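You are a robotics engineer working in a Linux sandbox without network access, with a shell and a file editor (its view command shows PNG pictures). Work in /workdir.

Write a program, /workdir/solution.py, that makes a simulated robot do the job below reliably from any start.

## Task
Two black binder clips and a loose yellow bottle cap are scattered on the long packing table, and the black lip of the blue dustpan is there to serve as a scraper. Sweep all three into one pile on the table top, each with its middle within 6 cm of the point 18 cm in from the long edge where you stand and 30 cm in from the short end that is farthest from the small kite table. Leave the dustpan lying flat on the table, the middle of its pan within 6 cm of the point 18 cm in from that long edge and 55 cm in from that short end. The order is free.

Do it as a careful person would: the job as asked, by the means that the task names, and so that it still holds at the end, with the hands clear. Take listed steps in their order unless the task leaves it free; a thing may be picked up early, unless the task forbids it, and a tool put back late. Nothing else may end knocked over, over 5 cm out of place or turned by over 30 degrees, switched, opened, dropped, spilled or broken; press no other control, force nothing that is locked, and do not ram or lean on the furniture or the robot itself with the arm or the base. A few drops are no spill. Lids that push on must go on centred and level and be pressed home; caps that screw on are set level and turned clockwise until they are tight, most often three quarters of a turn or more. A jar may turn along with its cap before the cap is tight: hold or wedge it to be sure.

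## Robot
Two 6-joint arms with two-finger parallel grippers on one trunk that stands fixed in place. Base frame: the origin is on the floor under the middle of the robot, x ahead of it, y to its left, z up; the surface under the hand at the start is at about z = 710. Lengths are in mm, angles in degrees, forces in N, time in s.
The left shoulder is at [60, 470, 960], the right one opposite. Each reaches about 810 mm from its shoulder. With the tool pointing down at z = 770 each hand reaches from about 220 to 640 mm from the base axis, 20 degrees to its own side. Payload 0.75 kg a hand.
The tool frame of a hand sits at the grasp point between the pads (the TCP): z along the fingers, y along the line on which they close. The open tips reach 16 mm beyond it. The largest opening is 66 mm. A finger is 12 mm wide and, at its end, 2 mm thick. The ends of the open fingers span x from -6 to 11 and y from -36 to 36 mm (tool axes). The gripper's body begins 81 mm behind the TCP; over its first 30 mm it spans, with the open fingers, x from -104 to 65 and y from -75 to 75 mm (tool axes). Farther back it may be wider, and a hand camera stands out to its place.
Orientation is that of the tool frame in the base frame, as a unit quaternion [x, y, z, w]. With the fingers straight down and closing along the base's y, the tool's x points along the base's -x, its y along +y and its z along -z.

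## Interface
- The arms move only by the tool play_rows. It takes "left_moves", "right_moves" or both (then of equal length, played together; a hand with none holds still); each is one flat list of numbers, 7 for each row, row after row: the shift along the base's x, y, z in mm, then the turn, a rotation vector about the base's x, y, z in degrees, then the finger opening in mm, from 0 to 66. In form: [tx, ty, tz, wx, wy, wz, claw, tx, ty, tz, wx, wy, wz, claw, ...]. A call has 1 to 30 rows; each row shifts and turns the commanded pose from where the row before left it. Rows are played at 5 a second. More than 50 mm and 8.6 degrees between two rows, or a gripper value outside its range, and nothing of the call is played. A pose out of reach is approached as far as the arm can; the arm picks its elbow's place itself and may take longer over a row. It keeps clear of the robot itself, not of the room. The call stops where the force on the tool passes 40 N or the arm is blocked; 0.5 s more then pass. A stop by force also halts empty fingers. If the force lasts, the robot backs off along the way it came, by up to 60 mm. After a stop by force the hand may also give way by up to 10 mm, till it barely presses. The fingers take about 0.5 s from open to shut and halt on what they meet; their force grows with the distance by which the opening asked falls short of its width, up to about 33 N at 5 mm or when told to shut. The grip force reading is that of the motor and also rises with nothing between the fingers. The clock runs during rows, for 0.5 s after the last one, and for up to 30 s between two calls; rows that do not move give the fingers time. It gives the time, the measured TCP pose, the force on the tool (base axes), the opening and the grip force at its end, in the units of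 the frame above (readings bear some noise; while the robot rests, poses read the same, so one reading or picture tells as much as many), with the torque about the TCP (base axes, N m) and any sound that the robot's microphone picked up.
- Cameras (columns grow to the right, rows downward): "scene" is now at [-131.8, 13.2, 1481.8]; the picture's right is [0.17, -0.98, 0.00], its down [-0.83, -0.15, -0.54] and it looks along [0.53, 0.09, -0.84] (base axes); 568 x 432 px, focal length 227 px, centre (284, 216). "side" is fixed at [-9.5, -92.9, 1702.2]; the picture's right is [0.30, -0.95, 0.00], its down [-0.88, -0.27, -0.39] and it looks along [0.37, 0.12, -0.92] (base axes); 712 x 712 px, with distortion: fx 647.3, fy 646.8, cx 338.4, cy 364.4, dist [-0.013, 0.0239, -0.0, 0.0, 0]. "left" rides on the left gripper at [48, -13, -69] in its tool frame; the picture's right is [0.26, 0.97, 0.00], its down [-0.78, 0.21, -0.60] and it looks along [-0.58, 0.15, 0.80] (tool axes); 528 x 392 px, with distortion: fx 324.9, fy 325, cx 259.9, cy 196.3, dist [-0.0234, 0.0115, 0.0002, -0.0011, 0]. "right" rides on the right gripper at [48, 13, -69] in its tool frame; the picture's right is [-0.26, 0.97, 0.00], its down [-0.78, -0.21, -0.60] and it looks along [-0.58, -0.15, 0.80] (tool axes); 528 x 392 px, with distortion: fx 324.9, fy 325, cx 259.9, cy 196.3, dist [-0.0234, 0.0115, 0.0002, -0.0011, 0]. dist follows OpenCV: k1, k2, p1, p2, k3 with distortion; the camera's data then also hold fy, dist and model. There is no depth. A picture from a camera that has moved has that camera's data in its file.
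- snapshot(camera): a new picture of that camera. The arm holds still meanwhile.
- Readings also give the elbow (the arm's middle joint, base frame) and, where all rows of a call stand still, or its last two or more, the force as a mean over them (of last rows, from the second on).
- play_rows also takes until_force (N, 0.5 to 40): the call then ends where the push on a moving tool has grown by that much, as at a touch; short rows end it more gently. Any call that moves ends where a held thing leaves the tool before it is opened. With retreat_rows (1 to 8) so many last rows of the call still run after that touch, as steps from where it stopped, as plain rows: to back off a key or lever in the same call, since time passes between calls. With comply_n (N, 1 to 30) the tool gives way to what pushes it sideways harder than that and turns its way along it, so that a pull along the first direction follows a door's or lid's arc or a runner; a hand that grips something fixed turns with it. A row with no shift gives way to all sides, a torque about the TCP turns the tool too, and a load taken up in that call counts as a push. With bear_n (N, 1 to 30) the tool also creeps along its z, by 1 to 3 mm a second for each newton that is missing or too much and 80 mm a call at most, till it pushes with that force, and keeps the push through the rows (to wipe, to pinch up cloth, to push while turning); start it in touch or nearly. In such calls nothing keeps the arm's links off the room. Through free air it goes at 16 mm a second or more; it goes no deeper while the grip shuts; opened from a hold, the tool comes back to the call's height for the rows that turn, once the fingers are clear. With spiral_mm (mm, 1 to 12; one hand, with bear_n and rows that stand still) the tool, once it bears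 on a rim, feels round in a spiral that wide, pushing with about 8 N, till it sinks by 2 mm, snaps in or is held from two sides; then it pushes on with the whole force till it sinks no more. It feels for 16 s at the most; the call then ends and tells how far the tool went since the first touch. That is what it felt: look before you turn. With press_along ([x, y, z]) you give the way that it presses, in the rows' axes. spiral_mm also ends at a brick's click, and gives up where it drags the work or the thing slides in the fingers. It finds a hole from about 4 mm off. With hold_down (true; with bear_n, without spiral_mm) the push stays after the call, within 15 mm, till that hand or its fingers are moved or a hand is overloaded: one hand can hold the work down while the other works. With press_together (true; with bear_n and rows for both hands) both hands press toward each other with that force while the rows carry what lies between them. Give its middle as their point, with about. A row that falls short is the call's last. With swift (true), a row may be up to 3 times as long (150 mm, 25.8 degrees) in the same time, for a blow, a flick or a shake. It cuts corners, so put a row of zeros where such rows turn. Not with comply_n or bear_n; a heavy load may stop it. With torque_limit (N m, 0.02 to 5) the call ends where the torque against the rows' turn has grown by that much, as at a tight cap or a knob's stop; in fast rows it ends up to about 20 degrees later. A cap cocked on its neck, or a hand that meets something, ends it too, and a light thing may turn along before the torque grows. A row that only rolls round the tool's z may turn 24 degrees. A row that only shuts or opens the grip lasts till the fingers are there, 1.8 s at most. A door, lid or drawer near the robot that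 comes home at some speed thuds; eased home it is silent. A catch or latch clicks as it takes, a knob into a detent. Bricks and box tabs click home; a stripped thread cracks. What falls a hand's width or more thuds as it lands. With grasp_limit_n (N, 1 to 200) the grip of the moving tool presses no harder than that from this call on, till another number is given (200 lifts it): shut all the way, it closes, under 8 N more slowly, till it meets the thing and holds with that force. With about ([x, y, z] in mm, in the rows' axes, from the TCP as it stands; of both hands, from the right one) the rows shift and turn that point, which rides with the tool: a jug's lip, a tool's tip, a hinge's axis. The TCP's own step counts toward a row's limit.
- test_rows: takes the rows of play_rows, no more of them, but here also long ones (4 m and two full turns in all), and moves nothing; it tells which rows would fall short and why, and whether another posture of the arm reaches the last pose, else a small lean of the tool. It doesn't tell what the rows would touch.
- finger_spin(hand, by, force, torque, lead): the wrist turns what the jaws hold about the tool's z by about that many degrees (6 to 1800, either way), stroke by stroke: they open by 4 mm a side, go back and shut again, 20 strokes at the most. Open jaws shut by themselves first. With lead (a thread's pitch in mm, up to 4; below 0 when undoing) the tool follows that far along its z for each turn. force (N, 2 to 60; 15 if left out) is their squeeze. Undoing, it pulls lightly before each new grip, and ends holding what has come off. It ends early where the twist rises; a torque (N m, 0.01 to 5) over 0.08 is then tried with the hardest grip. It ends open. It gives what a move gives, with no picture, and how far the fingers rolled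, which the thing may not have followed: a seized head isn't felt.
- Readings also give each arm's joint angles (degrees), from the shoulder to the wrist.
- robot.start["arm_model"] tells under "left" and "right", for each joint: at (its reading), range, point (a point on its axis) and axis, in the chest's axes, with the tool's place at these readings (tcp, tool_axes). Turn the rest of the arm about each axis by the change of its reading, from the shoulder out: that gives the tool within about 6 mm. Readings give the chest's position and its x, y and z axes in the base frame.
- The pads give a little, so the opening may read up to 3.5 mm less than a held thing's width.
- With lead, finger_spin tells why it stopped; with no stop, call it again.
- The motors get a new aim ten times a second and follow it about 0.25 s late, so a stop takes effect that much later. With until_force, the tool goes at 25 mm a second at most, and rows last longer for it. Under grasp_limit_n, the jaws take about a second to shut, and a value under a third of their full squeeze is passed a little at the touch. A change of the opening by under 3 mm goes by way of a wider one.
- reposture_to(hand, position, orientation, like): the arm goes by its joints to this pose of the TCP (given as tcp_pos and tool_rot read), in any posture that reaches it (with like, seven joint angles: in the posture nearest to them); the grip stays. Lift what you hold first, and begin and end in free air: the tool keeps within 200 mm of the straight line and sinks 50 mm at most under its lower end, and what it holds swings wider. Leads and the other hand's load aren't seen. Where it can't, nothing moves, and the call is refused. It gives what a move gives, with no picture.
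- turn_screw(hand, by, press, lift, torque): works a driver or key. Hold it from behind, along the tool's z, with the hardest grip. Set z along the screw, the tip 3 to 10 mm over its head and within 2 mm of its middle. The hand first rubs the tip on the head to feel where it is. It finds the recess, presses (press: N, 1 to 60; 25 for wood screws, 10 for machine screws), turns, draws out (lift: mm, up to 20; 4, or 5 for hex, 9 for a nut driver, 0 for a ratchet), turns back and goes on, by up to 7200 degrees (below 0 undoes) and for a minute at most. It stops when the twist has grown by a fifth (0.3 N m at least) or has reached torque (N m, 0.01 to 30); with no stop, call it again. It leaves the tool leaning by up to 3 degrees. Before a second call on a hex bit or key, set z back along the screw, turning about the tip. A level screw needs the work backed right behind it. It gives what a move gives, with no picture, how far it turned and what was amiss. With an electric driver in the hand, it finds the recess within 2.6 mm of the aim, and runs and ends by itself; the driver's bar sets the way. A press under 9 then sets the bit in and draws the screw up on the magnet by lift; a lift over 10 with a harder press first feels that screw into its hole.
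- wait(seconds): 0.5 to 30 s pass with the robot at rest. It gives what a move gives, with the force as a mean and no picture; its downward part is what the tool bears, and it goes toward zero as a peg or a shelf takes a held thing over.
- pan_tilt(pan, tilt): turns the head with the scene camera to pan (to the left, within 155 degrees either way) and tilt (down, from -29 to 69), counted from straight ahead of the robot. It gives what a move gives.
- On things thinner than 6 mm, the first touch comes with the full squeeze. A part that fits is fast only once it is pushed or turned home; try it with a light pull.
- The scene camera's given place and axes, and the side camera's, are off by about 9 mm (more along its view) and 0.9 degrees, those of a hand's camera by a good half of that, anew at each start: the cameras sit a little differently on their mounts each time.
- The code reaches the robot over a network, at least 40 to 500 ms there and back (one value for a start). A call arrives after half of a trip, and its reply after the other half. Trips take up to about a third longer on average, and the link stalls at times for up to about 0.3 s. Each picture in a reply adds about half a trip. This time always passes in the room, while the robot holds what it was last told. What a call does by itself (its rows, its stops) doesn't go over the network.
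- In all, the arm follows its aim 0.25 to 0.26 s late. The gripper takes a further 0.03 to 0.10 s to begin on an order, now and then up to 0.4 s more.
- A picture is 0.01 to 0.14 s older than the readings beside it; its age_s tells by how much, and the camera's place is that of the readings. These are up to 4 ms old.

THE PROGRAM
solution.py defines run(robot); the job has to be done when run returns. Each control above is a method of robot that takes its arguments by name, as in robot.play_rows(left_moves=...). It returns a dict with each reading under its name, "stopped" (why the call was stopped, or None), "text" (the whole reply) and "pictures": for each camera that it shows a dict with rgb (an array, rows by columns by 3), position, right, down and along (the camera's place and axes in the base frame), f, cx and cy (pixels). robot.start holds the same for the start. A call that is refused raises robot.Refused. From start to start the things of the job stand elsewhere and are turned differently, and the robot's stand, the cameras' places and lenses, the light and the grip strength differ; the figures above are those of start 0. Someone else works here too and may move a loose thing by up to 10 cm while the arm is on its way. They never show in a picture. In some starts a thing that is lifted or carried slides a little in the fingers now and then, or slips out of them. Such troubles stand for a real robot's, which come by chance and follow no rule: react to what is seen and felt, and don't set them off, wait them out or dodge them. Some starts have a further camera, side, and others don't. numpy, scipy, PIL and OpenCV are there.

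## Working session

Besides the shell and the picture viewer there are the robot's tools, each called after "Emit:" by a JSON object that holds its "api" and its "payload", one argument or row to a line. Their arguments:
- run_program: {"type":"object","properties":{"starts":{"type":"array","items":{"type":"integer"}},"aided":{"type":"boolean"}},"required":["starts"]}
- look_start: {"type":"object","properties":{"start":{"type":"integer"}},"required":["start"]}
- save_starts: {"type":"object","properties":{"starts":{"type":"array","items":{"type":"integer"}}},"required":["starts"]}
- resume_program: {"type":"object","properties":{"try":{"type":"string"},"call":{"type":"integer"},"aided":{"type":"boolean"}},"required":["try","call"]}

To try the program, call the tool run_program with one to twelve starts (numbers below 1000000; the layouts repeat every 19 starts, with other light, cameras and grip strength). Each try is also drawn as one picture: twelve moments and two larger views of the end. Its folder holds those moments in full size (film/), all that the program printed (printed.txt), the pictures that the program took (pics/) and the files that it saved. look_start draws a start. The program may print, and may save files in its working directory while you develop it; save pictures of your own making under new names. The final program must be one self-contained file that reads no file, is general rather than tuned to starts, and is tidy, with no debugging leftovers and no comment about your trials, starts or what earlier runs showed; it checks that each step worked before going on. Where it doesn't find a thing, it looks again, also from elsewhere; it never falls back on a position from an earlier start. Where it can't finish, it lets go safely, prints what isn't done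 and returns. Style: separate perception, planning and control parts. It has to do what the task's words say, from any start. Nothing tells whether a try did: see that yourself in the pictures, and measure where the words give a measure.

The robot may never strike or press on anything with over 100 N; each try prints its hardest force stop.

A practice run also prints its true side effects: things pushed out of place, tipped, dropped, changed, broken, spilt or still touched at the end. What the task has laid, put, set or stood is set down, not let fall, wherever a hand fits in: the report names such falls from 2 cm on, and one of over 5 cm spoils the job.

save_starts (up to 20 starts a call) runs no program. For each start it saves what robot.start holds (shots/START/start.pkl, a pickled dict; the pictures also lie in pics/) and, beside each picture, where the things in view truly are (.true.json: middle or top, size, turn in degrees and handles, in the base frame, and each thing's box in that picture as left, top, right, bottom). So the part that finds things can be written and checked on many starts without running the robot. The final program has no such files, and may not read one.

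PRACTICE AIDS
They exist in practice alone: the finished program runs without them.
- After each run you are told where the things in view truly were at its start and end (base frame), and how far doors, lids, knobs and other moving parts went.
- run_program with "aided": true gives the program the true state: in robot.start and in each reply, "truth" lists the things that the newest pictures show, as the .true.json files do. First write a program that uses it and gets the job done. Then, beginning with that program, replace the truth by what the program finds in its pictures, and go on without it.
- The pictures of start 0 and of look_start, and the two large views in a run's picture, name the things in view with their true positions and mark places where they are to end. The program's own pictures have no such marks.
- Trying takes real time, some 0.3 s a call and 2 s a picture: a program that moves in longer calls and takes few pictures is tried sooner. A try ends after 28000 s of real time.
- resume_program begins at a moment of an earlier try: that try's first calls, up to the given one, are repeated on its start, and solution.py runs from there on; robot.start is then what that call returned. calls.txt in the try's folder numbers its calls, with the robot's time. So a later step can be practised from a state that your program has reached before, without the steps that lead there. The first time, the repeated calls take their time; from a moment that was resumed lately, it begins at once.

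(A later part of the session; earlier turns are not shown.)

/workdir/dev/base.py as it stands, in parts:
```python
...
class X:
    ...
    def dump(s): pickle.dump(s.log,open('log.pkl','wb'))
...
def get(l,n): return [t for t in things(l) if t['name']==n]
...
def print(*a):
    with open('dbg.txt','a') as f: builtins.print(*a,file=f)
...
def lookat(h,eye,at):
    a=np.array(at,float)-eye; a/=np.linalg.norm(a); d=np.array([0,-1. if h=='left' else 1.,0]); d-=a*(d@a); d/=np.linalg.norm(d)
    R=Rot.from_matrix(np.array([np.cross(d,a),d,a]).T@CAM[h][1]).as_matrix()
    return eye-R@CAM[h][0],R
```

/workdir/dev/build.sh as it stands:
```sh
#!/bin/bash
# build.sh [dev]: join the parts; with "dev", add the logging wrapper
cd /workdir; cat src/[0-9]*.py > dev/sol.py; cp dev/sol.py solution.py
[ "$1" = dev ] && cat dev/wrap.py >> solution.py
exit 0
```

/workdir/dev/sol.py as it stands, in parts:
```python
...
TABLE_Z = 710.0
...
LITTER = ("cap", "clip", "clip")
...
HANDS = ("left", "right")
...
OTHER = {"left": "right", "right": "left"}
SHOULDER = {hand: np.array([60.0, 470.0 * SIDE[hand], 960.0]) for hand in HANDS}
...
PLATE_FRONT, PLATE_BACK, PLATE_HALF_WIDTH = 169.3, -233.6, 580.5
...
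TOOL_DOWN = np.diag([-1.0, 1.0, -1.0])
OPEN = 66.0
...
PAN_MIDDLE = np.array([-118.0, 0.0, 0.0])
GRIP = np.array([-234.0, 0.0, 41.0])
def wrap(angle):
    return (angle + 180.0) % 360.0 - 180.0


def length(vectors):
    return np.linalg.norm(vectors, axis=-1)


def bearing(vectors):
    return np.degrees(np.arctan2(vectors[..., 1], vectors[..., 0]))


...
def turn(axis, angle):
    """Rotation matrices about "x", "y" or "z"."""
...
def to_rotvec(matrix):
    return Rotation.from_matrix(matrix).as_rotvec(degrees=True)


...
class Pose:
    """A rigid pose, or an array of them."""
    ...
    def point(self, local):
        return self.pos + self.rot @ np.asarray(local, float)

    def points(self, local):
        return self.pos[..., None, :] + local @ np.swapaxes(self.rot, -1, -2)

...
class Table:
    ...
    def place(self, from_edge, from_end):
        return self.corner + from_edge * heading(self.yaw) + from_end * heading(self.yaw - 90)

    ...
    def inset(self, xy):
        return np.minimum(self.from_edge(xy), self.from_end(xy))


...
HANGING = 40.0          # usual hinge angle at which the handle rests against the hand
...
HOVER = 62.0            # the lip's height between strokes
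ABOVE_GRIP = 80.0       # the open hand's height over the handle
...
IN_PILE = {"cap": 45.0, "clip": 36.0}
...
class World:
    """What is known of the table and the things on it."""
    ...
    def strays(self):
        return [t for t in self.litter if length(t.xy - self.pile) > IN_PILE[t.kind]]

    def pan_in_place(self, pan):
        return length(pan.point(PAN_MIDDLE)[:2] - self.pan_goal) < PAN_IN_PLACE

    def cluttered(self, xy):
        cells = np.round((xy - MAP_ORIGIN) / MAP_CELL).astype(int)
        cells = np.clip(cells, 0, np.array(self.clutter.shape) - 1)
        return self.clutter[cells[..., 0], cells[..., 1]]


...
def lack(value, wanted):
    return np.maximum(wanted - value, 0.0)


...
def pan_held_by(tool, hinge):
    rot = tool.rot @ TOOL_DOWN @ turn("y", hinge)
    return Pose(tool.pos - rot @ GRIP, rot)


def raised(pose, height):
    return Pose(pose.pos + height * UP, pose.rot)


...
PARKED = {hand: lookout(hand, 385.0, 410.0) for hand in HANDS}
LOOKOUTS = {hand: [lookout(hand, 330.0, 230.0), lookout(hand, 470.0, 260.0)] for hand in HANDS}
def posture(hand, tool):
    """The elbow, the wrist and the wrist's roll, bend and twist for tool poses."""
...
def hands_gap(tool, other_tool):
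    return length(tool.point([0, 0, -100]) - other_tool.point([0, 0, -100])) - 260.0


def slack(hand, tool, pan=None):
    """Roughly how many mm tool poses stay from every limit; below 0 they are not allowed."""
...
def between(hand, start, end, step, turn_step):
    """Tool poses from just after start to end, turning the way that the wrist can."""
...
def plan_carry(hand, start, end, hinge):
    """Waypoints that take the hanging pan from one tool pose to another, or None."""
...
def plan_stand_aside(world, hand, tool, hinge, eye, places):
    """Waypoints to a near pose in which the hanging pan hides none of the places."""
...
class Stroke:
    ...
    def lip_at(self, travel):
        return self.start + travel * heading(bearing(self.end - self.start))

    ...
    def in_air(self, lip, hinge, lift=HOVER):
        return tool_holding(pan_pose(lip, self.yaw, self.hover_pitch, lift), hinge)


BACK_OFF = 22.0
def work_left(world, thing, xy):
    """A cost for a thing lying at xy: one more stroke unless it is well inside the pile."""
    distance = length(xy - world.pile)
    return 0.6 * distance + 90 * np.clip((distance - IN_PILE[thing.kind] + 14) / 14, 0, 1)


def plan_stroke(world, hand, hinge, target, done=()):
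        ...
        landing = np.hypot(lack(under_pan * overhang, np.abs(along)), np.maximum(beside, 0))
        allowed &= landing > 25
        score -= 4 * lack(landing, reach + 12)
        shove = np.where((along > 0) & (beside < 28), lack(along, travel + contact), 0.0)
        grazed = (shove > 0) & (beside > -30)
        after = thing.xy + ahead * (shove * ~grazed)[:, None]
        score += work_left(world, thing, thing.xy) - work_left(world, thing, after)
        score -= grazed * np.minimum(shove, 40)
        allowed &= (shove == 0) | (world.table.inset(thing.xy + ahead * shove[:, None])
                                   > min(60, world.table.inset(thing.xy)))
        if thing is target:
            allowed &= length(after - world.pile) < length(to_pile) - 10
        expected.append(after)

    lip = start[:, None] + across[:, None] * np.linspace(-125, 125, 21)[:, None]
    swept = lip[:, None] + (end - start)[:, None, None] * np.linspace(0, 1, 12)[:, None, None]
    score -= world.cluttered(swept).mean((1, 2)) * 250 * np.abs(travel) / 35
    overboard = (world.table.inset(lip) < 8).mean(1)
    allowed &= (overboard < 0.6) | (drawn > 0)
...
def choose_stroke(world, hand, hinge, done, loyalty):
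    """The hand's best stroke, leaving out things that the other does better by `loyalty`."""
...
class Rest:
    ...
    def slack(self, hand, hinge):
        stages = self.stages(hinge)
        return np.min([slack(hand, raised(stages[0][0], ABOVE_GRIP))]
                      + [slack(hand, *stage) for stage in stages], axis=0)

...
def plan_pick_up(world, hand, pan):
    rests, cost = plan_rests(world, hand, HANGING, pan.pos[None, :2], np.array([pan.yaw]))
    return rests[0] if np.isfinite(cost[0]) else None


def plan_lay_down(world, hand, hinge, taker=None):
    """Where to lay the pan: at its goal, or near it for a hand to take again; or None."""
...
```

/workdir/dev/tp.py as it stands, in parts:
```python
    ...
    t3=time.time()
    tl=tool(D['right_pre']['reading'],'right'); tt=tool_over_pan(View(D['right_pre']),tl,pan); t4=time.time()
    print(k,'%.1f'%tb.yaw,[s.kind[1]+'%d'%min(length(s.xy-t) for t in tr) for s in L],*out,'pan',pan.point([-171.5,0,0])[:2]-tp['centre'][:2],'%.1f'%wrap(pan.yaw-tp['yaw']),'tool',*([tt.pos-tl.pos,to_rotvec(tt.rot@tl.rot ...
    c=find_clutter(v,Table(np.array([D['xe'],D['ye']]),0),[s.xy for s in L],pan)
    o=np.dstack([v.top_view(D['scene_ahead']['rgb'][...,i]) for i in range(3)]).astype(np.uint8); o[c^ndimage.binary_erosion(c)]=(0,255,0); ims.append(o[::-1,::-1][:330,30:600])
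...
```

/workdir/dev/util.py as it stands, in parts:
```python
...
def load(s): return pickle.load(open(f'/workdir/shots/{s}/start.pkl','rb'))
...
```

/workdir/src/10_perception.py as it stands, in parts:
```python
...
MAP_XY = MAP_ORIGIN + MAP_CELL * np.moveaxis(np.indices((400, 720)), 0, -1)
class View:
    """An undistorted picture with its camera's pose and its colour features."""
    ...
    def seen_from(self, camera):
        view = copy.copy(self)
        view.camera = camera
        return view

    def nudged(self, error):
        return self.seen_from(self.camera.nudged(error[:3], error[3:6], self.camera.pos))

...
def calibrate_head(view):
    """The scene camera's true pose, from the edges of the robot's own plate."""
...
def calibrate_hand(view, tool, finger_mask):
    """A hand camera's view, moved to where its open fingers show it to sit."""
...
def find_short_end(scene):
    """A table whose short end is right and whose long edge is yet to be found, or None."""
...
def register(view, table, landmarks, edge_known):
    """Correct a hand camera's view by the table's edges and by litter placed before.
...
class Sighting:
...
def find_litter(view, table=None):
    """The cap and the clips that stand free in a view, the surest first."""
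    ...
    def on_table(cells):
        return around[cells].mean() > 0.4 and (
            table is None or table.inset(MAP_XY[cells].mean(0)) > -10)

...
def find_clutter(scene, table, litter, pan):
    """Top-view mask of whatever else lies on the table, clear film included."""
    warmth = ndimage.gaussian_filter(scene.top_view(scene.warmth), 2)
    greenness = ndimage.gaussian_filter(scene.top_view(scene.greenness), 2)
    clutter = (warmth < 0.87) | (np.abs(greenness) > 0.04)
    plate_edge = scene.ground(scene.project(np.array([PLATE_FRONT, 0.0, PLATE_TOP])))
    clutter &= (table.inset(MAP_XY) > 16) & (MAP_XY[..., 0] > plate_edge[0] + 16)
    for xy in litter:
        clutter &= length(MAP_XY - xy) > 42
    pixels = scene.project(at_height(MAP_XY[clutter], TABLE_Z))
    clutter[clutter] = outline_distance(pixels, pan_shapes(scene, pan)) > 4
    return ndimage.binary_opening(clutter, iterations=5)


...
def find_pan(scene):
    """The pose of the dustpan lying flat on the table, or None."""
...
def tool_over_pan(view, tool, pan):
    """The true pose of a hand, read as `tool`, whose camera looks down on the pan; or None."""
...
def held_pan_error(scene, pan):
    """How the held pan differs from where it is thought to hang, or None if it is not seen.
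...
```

```bash
cd /workdir; cat > dev/ed.py <<'E'
def edit(p,*pairs):
    p='/workdir/'+p; s=open(p).read()
    for a,b in zip(pairs[::2],pairs[1::2]):
        assert s.count(a)==1,(s.count(a),a)
        s=s.replace(a,b)
    open(p,'w').write(s)
E
cd dev; python3 - <<'E'
from ed import edit
edit('src/20_planning.py',"""    return 0.6 * distance + 90 * np.clip((distance - IN_PILE[thing.kind] + 14) / 14, 0, 1)
""","""    outside = np.clip((distance - IN_PILE[thing.kind] + 14) / 14, 0, 1)
    awkward = lack(xy[..., 0], PLATE_FRONT + 100) + lack(world.table.inset(xy), 90)
    return 0.6 * distance + 90 * outside + 2 * awkward + 40 * world.cluttered(xy)
""","""        allowed &= (shove == 0) | (world.table.inset(thing.xy + ahead * shove[:, None])
                                   > min(60, world.table.inset(thing.xy)))
""","""        farthest = thing.xy + ahead * shove[:, None]
        allowed &= world.table.inset(farthest) >= min(70, world.table.inset(thing.xy) - 5)
        allowed &= farthest[:, 0] >= min(PLATE_FRONT + 80, thing.xy[0] - 5)
""")
E
cd ..; cat > src/30_control.py <<'E'
# =============================================================================
# Control
# =============================================================================

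FREE_PACE = (42.0, 8.0)     # mm and degrees for each row
CARRY_PACE = (28.0, 6.0)
FINE_PACE = (13.0, 3.5)
ROWS_PER_CALL = 30


class Setback(Exception):
    """A step did not work, and the job has to take it up anew."""


class GiveUp(Exception):
    """The job cannot go on."""


class Rig:
    """The robot, with its latest readings and its calibrated scene camera."""

    def __init__(self, robot):
        self.robot = robot
        self.readings = robot.start
        self.head_camera = None
        self.arms = {hand: Arm(self, hand) for hand in HANDS}

    def play(self, hand, rows):
        for first in range(0, len(rows), ROWS_PER_CALL):
            moves = np.ravel(rows[first:first + ROWS_PER_CALL]).tolist()
            try:
                self.readings = self.robot.play_rows(**{f"{hand}_moves": moves})
            except self.robot.Refused as refusal:
                raise Setback(f"a move of the {hand} arm was refused: {refusal}") from refusal
            if self.readings["stopped"]:
                raise Setback(f"the {hand} arm stopped: {self.readings['stopped']}")

    def view(self, camera):
        return View(self.robot.snapshot(camera=camera)["pictures"][camera])

    def turn_head(self, pan):
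        self.readings = self.robot.pan_tilt(pan=pan, tilt=66)
        self.head_camera = None

    def scene(self):
        view = self.view("scene")
        if self.head_camera is None:
            self.head_camera = calibrate_head(view)
        return view.seen_from(self.head_camera)


class Arm:
    """Moves one hand to true poses.

    Each move starts from the measured pose, which takes up the lag of the one
    before. The readings' own error, once a camera has shown it, is kept in axes
    that turn with the arm about its shoulder.
    """

    def __init__(self, rig, hand):
        self.rig, self.hand = rig, hand
        self.opening = OPEN
        self.shift_error, self.turn_error = np.zeros(3), np.zeros(3)
        self.finger_mask = True
        self.parked = False

    def reading(self):
        readings = self.rig.readings
        return Pose(np.array(readings[f"{self.hand}_tcp_pos"], float),
                    Rotation.from_quat(readings[f"{self.hand}_tool_rot"]).as_matrix())

    def axes_at(self, tool):
        return turn("z", bearing(tool.pos - SHOULDER[self.hand]))

    def with_error(self, tool, sign):
        axes = sign * self.axes_at(tool)
        return tool.nudged(axes @ self.shift_error, axes @ self.turn_error, tool.pos)

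    @property
    def tool(self):
        return self.with_error(self.reading(), 1)

    def is_truly_at(self, tool):
        reading, axes = self.reading(), self.axes_at(tool)
        self.shift_error = (tool.pos - reading.pos) @ axes
        self.turn_error = to_rotvec(tool.rot @ reading.rot.T) @ axes

    def holds_handle(self):
        return self.opening == 0 and 14 < self.rig.readings[f"{self.hand}_opening"] < 32

    def move(self, waypoints, pace):
        rows, last = [], self.reading()
        for waypoint in waypoints:
            for pose in between(self.hand, last, self.with_error(waypoint, -1), *pace):
                rows.append(np.r_[pose.pos - last.pos, to_rotvec(pose.rot @ last.rot.T), self.opening])
                last = pose
        self.parked = False
        self.rig.play(self.hand, rows)
        if self.opening == 0 and not self.holds_handle():
            raise Setback("the dustpan left the fingers")

    def settle(self, tool, within=4.0, tries=2):
        for _ in range(tries):
            off = length(tool.pos - self.tool.pos), 3 * length(to_rotvec(tool.rot @ self.tool.rot.T))
            if max(off) > within:
                self.move([tool], FINE_PACE)

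    def grip(self, opening):
        self.opening = opening
        self.rig.play(self.hand, [[0.0] * 6 + [opening]] * 3)

    def park(self):
        if not self.parked:
            self.move([raised(self.tool, lack(self.tool.pos[2], TABLE_Z + 140)), PARKED[self.hand]],
                      FREE_PACE)
            self.parked = True

    def view(self):
        """A picture from the open hand. What is black in all of them is its fingers."""
        view = self.rig.view(self.hand)
        self.finger_mask = self.finger_mask & view.black
        return view


E
cat > src/40_job.py <<'E'
# =============================================================================
# The job
# =============================================================================

MAX_STEPS = 45
MAX_SETBACKS = 12


def merged(known, seen):
    """Sightings from one more view added to those from the views before."""
    known = list(known)
    earlier = list(known)
    for thing in seen:
        twins = [t for t in earlier if t.kind == thing.kind and length(t.xy - thing.xy) < 30]
        if twins:
            earlier = [t for t in earlier if t is not twins[0]]
        elif sum(t.kind == thing.kind for t in known) < LITTER.count(thing.kind):
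            known.append(thing)
    return known


class Job:
    def __init__(self, robot):
        self.rig = Rig(robot)
        self.world = None
        self.pan = None             # where the pan was last seen lying
        self.holder = None          # the arm that has the pan
        self.hinge = HANGING
        self.next_hand = "right"
        self.handed_over = False
        self.strokes = []
        self.expected = []          # where the things should be after the last stroke

    # ------------------------------------------------------------ looking ---

    def hand_views(self):
        """Views from the free hands: from where they are parked, then from elsewhere."""
        free = [arm for arm in self.rig.arms.values() if arm is not self.holder]
        for arm in free:
            arm.park()
            yield arm.view()
        for number, arm in itertools.product(range(2), free):
            pose = LOOKOUTS[arm.hand][number]
            if self.holder is None or hands_gap(pose, self.holder.tool) > 20:
                arm.move([pose], FREE_PACE)
                view = arm.view()
                arm.park()
                yield view

    def survey(self):
        """Find the table's corner and what lies on the table."""
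        for pan in (0, 12, -12):
            self.rig.turn_head(pan)
            scene = self.rig.scene()
            table, self.pan = find_short_end(scene), find_pan(scene)
            if table is not None and self.pan is not None:
                break
        else:
            raise GiveUp("the table's end or the dustpan was not found")
        litter = find_litter(scene, table)
        for view in self.hand_views():
            found = register(view, table, litter, edge_known=False)
            if found:
                table = found[1]
                self.world = World(table, find_clutter(scene, table, litter, self.pan), litter)
                return
        raise GiveUp("the table's long edge was not found")

    def search(self, scene, known=()):
        """Look for the litter, from as many places as it takes."""
        table = self.world.table
        litter = merged(find_litter(scene, table), known)
        views = self.hand_views()
        while len(litter) < len(LITTER) and (view := next(views, None)):
            found = register(view, table, litter, edge_known=True)
            if found:
                litter = merged(litter, find_litter(found[0], table))
        return litter

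    def look_with_free_hands(self):
        for arm in self.rig.arms.values():
            arm.park()
        if self.world is None:
            self.survey()
        scene = self.rig.scene()
        self.pan = find_pan(scene)
        self.world.litter = self.search(scene)
        self.expected = [thing.xy for thing in self.world.litter]
        if self.pan is None:
            raise Setback("the dustpan is not seen lying on the table")

    def look_past_pan(self):
        """Find the litter while the pan is held, moving it out of the way as needed."""
        arm, places, litter = self.holder, self.expected, []
        for _ in range(2):
            arm.move(plan_stand_aside(self.world, arm.hand, arm.tool, self.hinge,
                                      self.rig.head_camera.pos, places), CARRY_PACE)
            scene = self.rig.scene()
            self.check_hold(scene)
            litter = self.search(scene, litter)
            if len(litter) == len(LITTER):
                break
            places = [thing.xy for thing in self.world.litter] + [self.held_pan().pos[:2]]
        self.world.litter = litter
        self.expected = [thing.xy for thing in litter]

    def held_pan(self):
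        return pan_held_by(self.holder.tool, self.hinge)

    def check_hold(self, scene):
        """See how the pan hangs now, since it may have slid in the fingers."""
        error = held_pan_error(scene, self.held_pan())
        if error is not None:
            shift, rotvec, swing = error
            tool = self.holder.tool
            self.holder.is_truly_at(tool.nudged(shift, rotvec, tool.pos))
            self.hinge += swing

    # ------------------------------------------------------------- acting ---

    def pick_up(self):
        plans = ((hand, plan_pick_up(self.world, hand, self.pan))
                 for hand in (self.next_hand, OTHER[self.next_hand]))
        hand, rest = next((plan for plan in plans if plan[1]), (None, None))
        if rest is None:
            raise GiveUp("the dustpan's handle is out of reach")
        arm = self.rig.arms[hand]
        stages = [tool for tool, _ in rest.stages(HANGING)]
        grasp = stages[0]
        arm.move([raised(grasp, ABOVE_GRIP + 50), raised(grasp, ABOVE_GRIP)], FREE_PACE)
        arm.settle(raised(grasp, ABOVE_GRIP), within=12.0)

        pan = find_pan(self.rig.scene())
        if pan is not None and length(pan.point(GRIP) - grasp.pos) > 15:
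            raise Setback("the dustpan has been moved")
        view = arm.view()
        tool = tool_over_pan(calibrate_hand(view, arm.reading(), arm.finger_mask), arm.reading(), self.pan)
        if tool is None:
            raise Setback("the dustpan is not under the hand")
        arm.is_truly_at(tool)
        arm.move([raised(grasp, 45), raised(grasp, 25)], FINE_PACE)
        arm.move([grasp], FINE_PACE)
        arm.settle(grasp, within=3.0)
        self.holder, self.hinge = arm, HANGING
        arm.grip(0.0)
        if not arm.holds_handle():
            raise Setback("the fingers missed the handle")
        arm.move(stages[1:3], FINE_PACE)
        arm.move(stages[2:], FINE_PACE)

    def carry(self, tool):
        arm = self.holder
        way = plan_carry(arm.hand, arm.tool, tool, self.hinge)
        if way is None:
            raise Setback("there is no clear way for the dustpan")
        arm.move(way, CARRY_PACE)

    def all_as_seen(self, scene):
        """Whether none of the things in view has left the place where it was seen."""
        return all(any(length(seen.xy - thing.xy) < 22 for thing in self.world.litter)
                   for seen in find_litter(scene, self.world.table))

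    def sweep(self, stroke):
        arm = self.holder
        self.strokes.append(stroke)
        self.carry(stroke.in_air(stroke.start, self.hinge))
        scene = self.rig.scene()
        self.check_hold(scene)
        if not self.all_as_seen(scene):
            return
        hinge, travel = self.hinge, length(stroke.end - stroke.start)
        self.expected = stroke.expected
        arm.move([stroke.in_air(stroke.start, hinge, HOVER / 2)], FINE_PACE)
        arm.move([stroke.in_air(stroke.start, hinge, 0.0), stroke.on_table(stroke.start, hinge)], FINE_PACE)
        for distance in (min(25.0, travel / 2), travel - 15.0, travel):
            arm.move([stroke.on_table(stroke.lip_at(distance), hinge)], FINE_PACE)
        clear = stroke.lip_at(travel - BACK_OFF)
        arm.move([stroke.on_table(clear, hinge)], FINE_PACE)
        arm.move([stroke.on_table(clear, hinge), stroke.in_air(clear, hinge, 0.0),
                  stroke.in_air(clear, hinge)], FINE_PACE)
        arm.settle(stroke.in_air(clear, hinge), within=10.0, tries=1)

    def lay_down(self, rest):
        arm = self.holder
        self.carry(rest.stages(self.hinge)[-1][0])
        scene = self.rig.scene()
        self.check_hold(scene)
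        if not self.all_as_seen(scene):
            return
        stages = [tool for tool, _ in rest.stages(self.hinge)][::-1]
        arm.move(stages[1:3], FINE_PACE)
        arm.move(stages[3:5], FINE_PACE)
        arm.move([raised(stages[5], -3)], FINE_PACE)
        self.let_go()
        self.next_hand, self.handed_over = OTHER[arm.hand], True

    def let_go(self):
        arm, self.holder = self.holder, None
        arm.grip(OPEN)
        arm.move([raised(arm.tool, lack(arm.tool.pos[2], TABLE_Z + GRIP[2] + ABOVE_GRIP))], CARRY_PACE)

    # ----------------------------------------------------------- deciding ---

    def step_with_pan(self):
        """Make one stroke, or lay the pan down at its goal or for the other hand."""
        self.look_past_pan()
        world, hand, hinge = self.world, self.holder.hand, self.hinge
        stroke = choose_stroke(world, hand, hinge, self.strokes, 150 if self.handed_over else 30)
        if stroke:
            return self.sweep(stroke)
        rest = None if world.strays() else plan_lay_down(world, hand, hinge)
        rest = rest or plan_lay_down(world, hand, hinge, OTHER[hand])
        if rest:
            return self.lay_down(rest)
        stroke = choose_stroke(world, hand, hinge, self.strokes, np.inf)
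        if stroke:
            return self.sweep(stroke)
        raise GiveUp("no stroke is left and there is no room for the dustpan")

    def step(self):
        """Do the next thing. Returns whether the job is done."""
        if self.holder is not None and not self.holder.holds_handle():
            self.let_go()
        if self.holder is not None:
            self.step_with_pan()
            return False
        self.look_with_free_hands()
        if not self.not_done():
            return True
        self.pick_up()
        return False

    def not_done(self):
        """What the last look showed to be left, in words."""
        if self.world is None:
            return ["nothing has been swept"]
        left = [f"a {thing.kind} is not in the pile" for thing in self.world.strays()]
        if len(self.world.litter) < len(LITTER):
            left.append("not all three things were found")
        if self.pan is None or not self.world.pan_in_place(self.pan):
            left.append("the dustpan does not lie at its place")
        return left

    def work(self):
        setbacks = 0
        for _ in range(MAX_STEPS):
            try:
                if self.step():
                    return
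            except Setback as setback:
                print(f"Trying again: {setback}")
                setbacks += 1
                if setbacks > MAX_SETBACKS:
                    break
        raise GiveUp("too many attempts were needed")


def run(robot):
    job = Job(robot)
    try:
        job.work()
        print("The clips and the cap are in the pile, and the dustpan lies at its place.")
    except GiveUp as reason:
        print(f"Not done, as {reason}: {'; '.join(job.not_done())}.")
E
cat > dev/wrap.py <<'E'


# ---- development logger ----
import pickle, time, traceback
def _dev():
    global run
    np.set_printoptions(suppress=True, linewidth=200)
    st = dict(T={}, clock=0, n=0, job=None, log=[], depth=0)
    def P(*a):
        with open('dbg.txt', 'a') as f: print('%3d %5.1f' % (st['n'], st['clock']), *a, file=f)
    def I(v): return '(' + ','.join('%d' % round(x) for x in np.ravel(v)) + ')'
    def F(v): return '(' + ','.join('%.1f' % x for x in np.ravel(v)) + ')'
    def truepan():
        t = st['T'].get('dustpan')
        if not t: return None
        t = t[0]; c = np.array(t['centre']); hd = np.array(t['handles'][0])
        B = np.array([[a, b, d] for a in (-171.5, 171.5) for b in (-122.5, 122.5) for d in (-32, 32)])
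        Rm = lambda v: turn('z', v[0]) @ turn('y', v[1]) @ turn('x', v[2])
        def f(v):
            R = Rm(v); z = (B @ R.T)[:, 2]
            return np.r_[R @ [-118.5, 0, 17] + c - hd, (np.degrees(np.arccos(np.clip(R[2, 2], -1, 1))) - t['tilt']) * 1.4, np.ptp(z) - np.diff(t['foot_top_z']), wrap(v[0] - t['yaw']) * 1.4]
        v = min([least_squares(f, [t['yaw'], t['tilt'], s], max_nfev=15) for s in (-3, 3)], key=lambda r: r.cost).x
        return Pose(c + Rm(v) @ [171.5, 0, -32], Rm(v))
    def objs(): return ' '.join(n[0] + I(t['centre'][:2]) + ('^%d' % t['tilt'] if t.get('tilt', 0) > 8 else '') + ('z%d' % t['centre'][2] if abs(t['centre'][2] - 718) > 4 else '') for n in ('lid', 'binder clip') for t in st['T'].get(n, []))
    class Proxy:
        def __init__(s, r): s.r = r; s.start = r.start; s.Refused = r.Refused
        def __getattr__(s, name):
            def call(**kw):
                l = getattr(s.r, name)(**kw); st['n'] += 1; st['clock'] = l.get('clock', st['clock'])
                if l.get('truth'):
                    T = {}
                    for t in l['truth']: T.setdefault(t['name'], []).append(t)
                    st['T'].update(T)
                j = st['job']
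                st['log'].append((name, kw, l, None if j is None or j.holder is None else (j.holder.hand, j.hinge, j.held_pan().pos, j.held_pan().rot)))
                if name == 'play_rows':
                    h = list(kw)[0].split('_')[0]; pan = truepan(); a = j.rig.arms[h]; j.rig.readings = l
                    if j.holder is a or l['stopped']:
                        out = ['   ', h[0], len(kw[h + '_moves']) // 7, 'tcp' + I(l[h + '_tcp_pos']), 'op%.0f' % l[h + '_opening'], 'F%d' % length(l[h + '_force'])]
                        if pan is not None:
                            rel = pan.rot.T @ a.tool.rot @ TOOL_DOWN
                            out += ['lip' + I(pan.pos[:2]), 'z' + I(pan.points(np.array([[0, 122, 0], [0, -122, 0]]))[:, 2] - 710), 'y%d p%d' % (pan.yaw, -np.degrees(np.arcsin(pan.rot[2, 0]))), 'rel' + I(to_rotvec(rel)), 'g' + I((a.reading().pos - pan.pos) @ pan.rot)]
                            o = objs()
                            if o != st.get('o'): out.append(o); st['o'] = o
                        P(*out, *(['STOP', l['stopped']] if l['stopped'] else []))
                    for w in ('reach', 'short', 'thud', 'clear of', 'sound'):
                        if w in l['text']: P('    TEXT', l['text'][max(0, l['text'].index(w) - 80):l['text'].index(w) + 120].replace('\n', ' | ')); break
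                return l
            return call
    def hook(owner, name, before=None, after=None):
        f = owner[name] if isinstance(owner, dict) else getattr(owner, name)
        def g(*a, **k):
            if before: P(before(*a, **k))
            r = f(*a, **k)
            if after: P(after(r, *a, **k))
            return r
        owner.__setitem__(name, g) if isinstance(owner, dict) else setattr(owner, name, g)
    G = globals()
    hook(Job, 'sweep', lambda j, s: 'SWEEP %s %s %s->%s yaw %d pitch %d score %d exp %s' % (j.holder.hand, 'drag' if abs(wrap(bearing(s.end - s.start) - s.yaw)) > 90 else 'push', I(s.start), I(s.end), s.yaw, s.pitch, s.score, ' '.join(I(e) for e in s.expected)))
    hook(Job, 'lay_down', lambda j, r, *a, **k: 'LAY %s lip %s yaw %d lean %d slide %s' % (j.holder.hand, I(r.lip), r.yaw, r.lean, I(r.slide)))
    hook(Job, 'pick_up', lambda j: 'PICK pan lip %s yaw %.1f' % (I(j.pan.pos[:2]), j.pan.yaw) + (' true %s %.1f' % (I(truepan().pos[:2]), truepan().yaw) if truepan() else ''))
    hook(Job, 'survey', after=lambda r, j: 'TABLE pile %s yaw %.2f' % (F(j.world.pile), j.world.table.yaw))
    hook(Job, 'search', after=lambda r, j, *a, **k: 'SEEN ' + ' '.join('%s%s:%d' % (t.kind, I(t.xy), length(t.xy - j.world.pile)) for t in r))
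    hook(G, 'held_pan_error', after=lambda r, *a: '  hold ' + ('None' if r is None else '%s %s hinge %.1f' % (F(r[0]), F(r[1]), st['job'].hinge + r[2])))
    hook(G, 'tool_over_pan', after=lambda r, v, t, p: '  over ' + ('None' if r is None else '%s %s' % (F(r.pos - t.pos), F(to_rotvec(r.rot @ t.rot.T)))))
    init = Job.__init__
    def init2(j, r): init(j, r); st['job'] = j
    Job.__init__ = init2
    run0 = run
    def run(robot):
        try: run0(Proxy(robot))
        except Exception: P(traceback.format_exc()); raise
        finally:
            j = st['job']
            P('END', objs(), *(['pan middle', I(j.pan.point(PAN_MIDDLE)[:2] - j.world.pan_goal)] if j and j.pan and j.world else []))
            pickle.dump([('start', {}, robot.start, None)] + st['log'], open('log.pkl', 'wb'))
_dev()
E
cd dev; python3 - <<'E'
from ed import edit
edit('src/10_perception.py',"""    for xy in litter:
        clutter &= length(MAP_XY - xy) > 42""","""    for thing in litter:
        clutter &= length(MAP_XY - thing.xy) > 42""")
edit('dev/tp.py',"[s.xy for s in L],pan","L,pan","tt=tool_over_pan(View(D['right_pre']),tl,pan)","pv=View(D['right_pre']); tt=tool_over_pan(calibrate_hand(pv,tl,pv.black&View(D['start']['pictures']['right']).black),tl,pan)")
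edit('src/30_control.py',"        self.finger_mask = True\n","        self.finger_mask = View(rig.readings[\"pictures\"][hand]).black\n")
E
./build.sh dev; python3 tp.py | tr -d "'" | sed 's/array//g'; python3 sim.py | tail -2 | cut -c1-400; python3 -c "
from sol import *; from base import lookat; from util import load; from data import *
np.set_printoptions(suppress=True,precision=2)
for h,e,a in(('left',[400,430,1120.],[320,220,710]),('right',[400,-430,1120.],[320,-220,710])):
    p,R=lookat(h,np.array(e),a); print(p,to_rotvec(R@PARKED[h].rot.T),[slack(h,q) for q in [PARKED[h]]+LOOKOUTS[h]],posture(h,PARKED[h])[2:])
for D in list(survey().values())[:4]:
  l=D['right_peek']['reading']; print(l['right_joint angles'][4:],np.array(posture('right',Pose(np.array(l['right_tcp_pos']),Rotation.from_quat(l['right_tool_rot']).as_matrix()))[2:]))
print([(load(s)['left_opening'],load(s)['right_opening'],len(load(s)['pictures'])) for s in range(20)])
"
```

```text
95 0.1 [a2, l19, l14] (([ 0., -1.]), [a2, l16]) (([-1., -1.]), [a0, l22]) pan [-2.3  2.4] -0.1 tool [-1.   1.5 -0.3] [-2.2 -1.4  7.3]
96 0.2 [a1] (([ 7., -0.]), [a1, l18, l14]) (([ 2., -0.]), [a0, l19, l16]) pan [-1.4  6. ] -0.1 tool [0.  2.8 0.9] [-2.1  1.   3.4]
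97 0.1 [a2, l13] (([ 3., -2.]), [a1, l14]) (([-3., -2.]), [a1, l13, l9]) pan [-1.5  0.6] 0.4 tool [-2.2 -0.2  1.7] [-0.2  1.7 -2.5]
98 0.1 [a1, l11, l13] (([ 1., -1.]), [a1, l11]) (([ 3., -1.]), [a1, l9, l13]) pan [-1.   4.3] -0.4 tool [4.2 1.8 0.3] [-4.2 -1.6  3.3]
99 0.4 [a2, l12, l15] (([ 5., -1.]), [a1, l16]) (([ 2., -1.]), [a1, l13, l15]) pan [-1.9  3.7] -0.7 tool [-0.5  3.9  0.7] [-4.3 -2.6  2.5]
100 0.2 [a1, l15] (([ 1., -2.]), [a1, l13]) (([-0., -2.]), [a1, l21]) pan [-1.5  0.6] -0.4 tool
101 0.1 [a2, l13, l12] (([ 1., -1.]), [a1, l13]) (([ 1., -1.]), [a2, l16]) pan [-3.4  2.3] 0.5 tool [-0.5 -0.2  1.6] [-2.8 -0.3 -1. ]
102 0.2 [a2, l12] (([ 5., -2.]), [a2, l15, l12]) (([ 2., -2.]), [a2, l10]) pan [-1.4  4.7] -0.4 tool [-0.2  0.1  2.5] [-0.1  2.9 -3.9]
103 0.2 [a2, l13, l11] (([ 2., -0.]), [a1, l10]) (([-3., -0.]), [a1, l11]) pan [-2.4  2.9] -0.4 tool [-2.7  1.3  1.8] [ 2.   1.6 -3.3]
104 0.1 [a2, l13, l15] (([-0., -1.]), [a5, l16, l16]) (([-2., -1.]), [a1, l14, l15]) pan [-1.8  2. ] -0.1 tool [-2.2  3.7  1.2] [ 4.5 -1.1 -5.9]
105 0.1 [a2, l14, l12] (([ 4., -1.]), [a0, l14, l12]) (([-1., -1.]), [a3, l17, l13]) pan [-0.9  4.6] -0.5 tool [-2.1  6.5  2.5] [1.7 1.8 3.2]
106 0.2 [a2] (([ 2., -0.]), [a2, l20, l12]) (([ 1., -0.]), [a2, l13]) pan [-0.3  2.3] 0.2 tool [-1.3  2.6  1.7] [2.2 1.  0.4]
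107 0.1 [a1] (([ 2., -1.]), [a1, l21, l16]) (([ 2., -1.]), [a1, l23, l16]) pan [-0.8  2.5] -0.2 tool [-0.5  1.8  0.6] [-2.   1.2  4.5]
108 0.3 [a2, l14] (([ 1., -1.]), [a1, l12]) (([ 3., -1.]), [a1, l24]) pan [-0.2  1.9] 0.6 tool [-0.   0.4  0.8] [-3.9  0.4 -0.2]
109 0.4 [a3, l16] (([4., 1.]), [a3, l19]) (([-2.,  1.]), [a2, l20]) pan [-0.3  4.1] 0.6 tool [0.5 1.3 1. ] [-0.8  2.1  0.1]
110 0.1 [a1, l13, l15] (([-3., -2.]), [a1, l14]) (([-3., -2.]), [a2, l13]) pan [-3.8  3.3] -0.3 tool [-4.4  3.   1.4] [ 0.9  1.5 -0.2]
111 0.3 [a2] (([ 5., -2.]), [a2, l13]) (([ 1., -2.]), [a1, l9]) pan [-2.3  2.8] 0.0 tool
112 0.3 [l12] (([21., -2.]), [a9, l14, l12]) (([25., -2.]), [a1, l12]) pan [-1.9  1.4] 0.3 tool [-2.1  2.5  0.6] [1.  1.  1.1]
113 0.2 [a2, l16] (([ 0., -1.]), [a2, l16]) (([-1., -1.]), [a1, l18, l16]) pan [-2.4  2.3] -0.2 tool [-2.2  4.1  0.6] [-0.3 -1.6  2.5]
[ 77.7 459.2 283.8 156.1]
17 False 9.5s R(l8 s35) lay[ 32. -64.] y-90 l8 s35 L(l24 s0) v0 drag2:122/p36/sc89/A1346 v0 push1:-106/p30/sc34/A3630 lay[ 32. -32.] y-90 l16 s0 R(l8 s35) lay[ 32. -32.] y-90 l8 s35 L(l16 s0) lay[ 32. -32.] y-90 l16 s0 R(l8 s35) lay[ 32. -32.] y-90 l8 s35 L(l16 s0) lay[ 32. -32.] y-90 l16 s0 R(l8 s35) lay[ 32. -32.] y-90 l8 s35 L(l16 s0) lay[ 32. -32.] y-90 l16 s0 R(l8 s35) lay[ 32. -32.] y-90 l8 
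18 True 1.5s R(l0 s0) lay[  0. -32.] y-90 l0 s0 L(l24 s0) v0 drag1:-51/p49/sc160/A111 v0 drag2:136/p36/sc148 v0 drag0:53/p42/sc147 v0 lay[0. 0.] y-60 l16 s0
[ 385.68  393.04 1044.75] [ 5.09 -3.81 -1.06] [np.float64(56.43460143582911), np.float64(53.81202702711862), np.float64(2.268098610498214)] (np.float64(1.8636348247544345), np.float64(102.18846618805696), np.float64(-94.26398469936338))
[ 385.68 -393.04 1044.75] [-5.09 -3.81  1.06] [np.float64(56.43460143582911), np.float64(53.81202702711862), np.float64(2.268098610498214)] (np.float64(-1.8636348247544365), np.float64(102.18846618805696), np.float64(94.26398469936338))
[4.7, 97.9, -60.9] [ 4.8  97.9  60.92]
[4.4, 96.2, -60.7] [ 4.39 96.16 60.7 ]
[4.6, 96.9, -60.8] [ 4.7  96.87 60.72]
[4.8, 98.1, -60.6] [ 4.82 98.14 60.51]
[(66.0, 66.2, 4), (66.3, 66.0, 4), (66.1, 66.1, 4), (66.1, 66.0, 4), (66.2, 65.9, 4), (65.9, 65.9, 4), (65.8, 66.1, 4), (66.0, 66.0, 4), (65.9, 65.9, 4), (66.0, 66.1, 4), (66.1, 65.8, 4), (66.1, 65.8, 4), (65.9, 66.0, 4), (65.9, 66.1, 4), (66.3, 66.0, 4), (66.1, 66.0, 4), (65.9, 66.2, 4), (66.0, 66.1, 4), (65.8, 66.0, 4), (66.1, 66.1, 4)]
```

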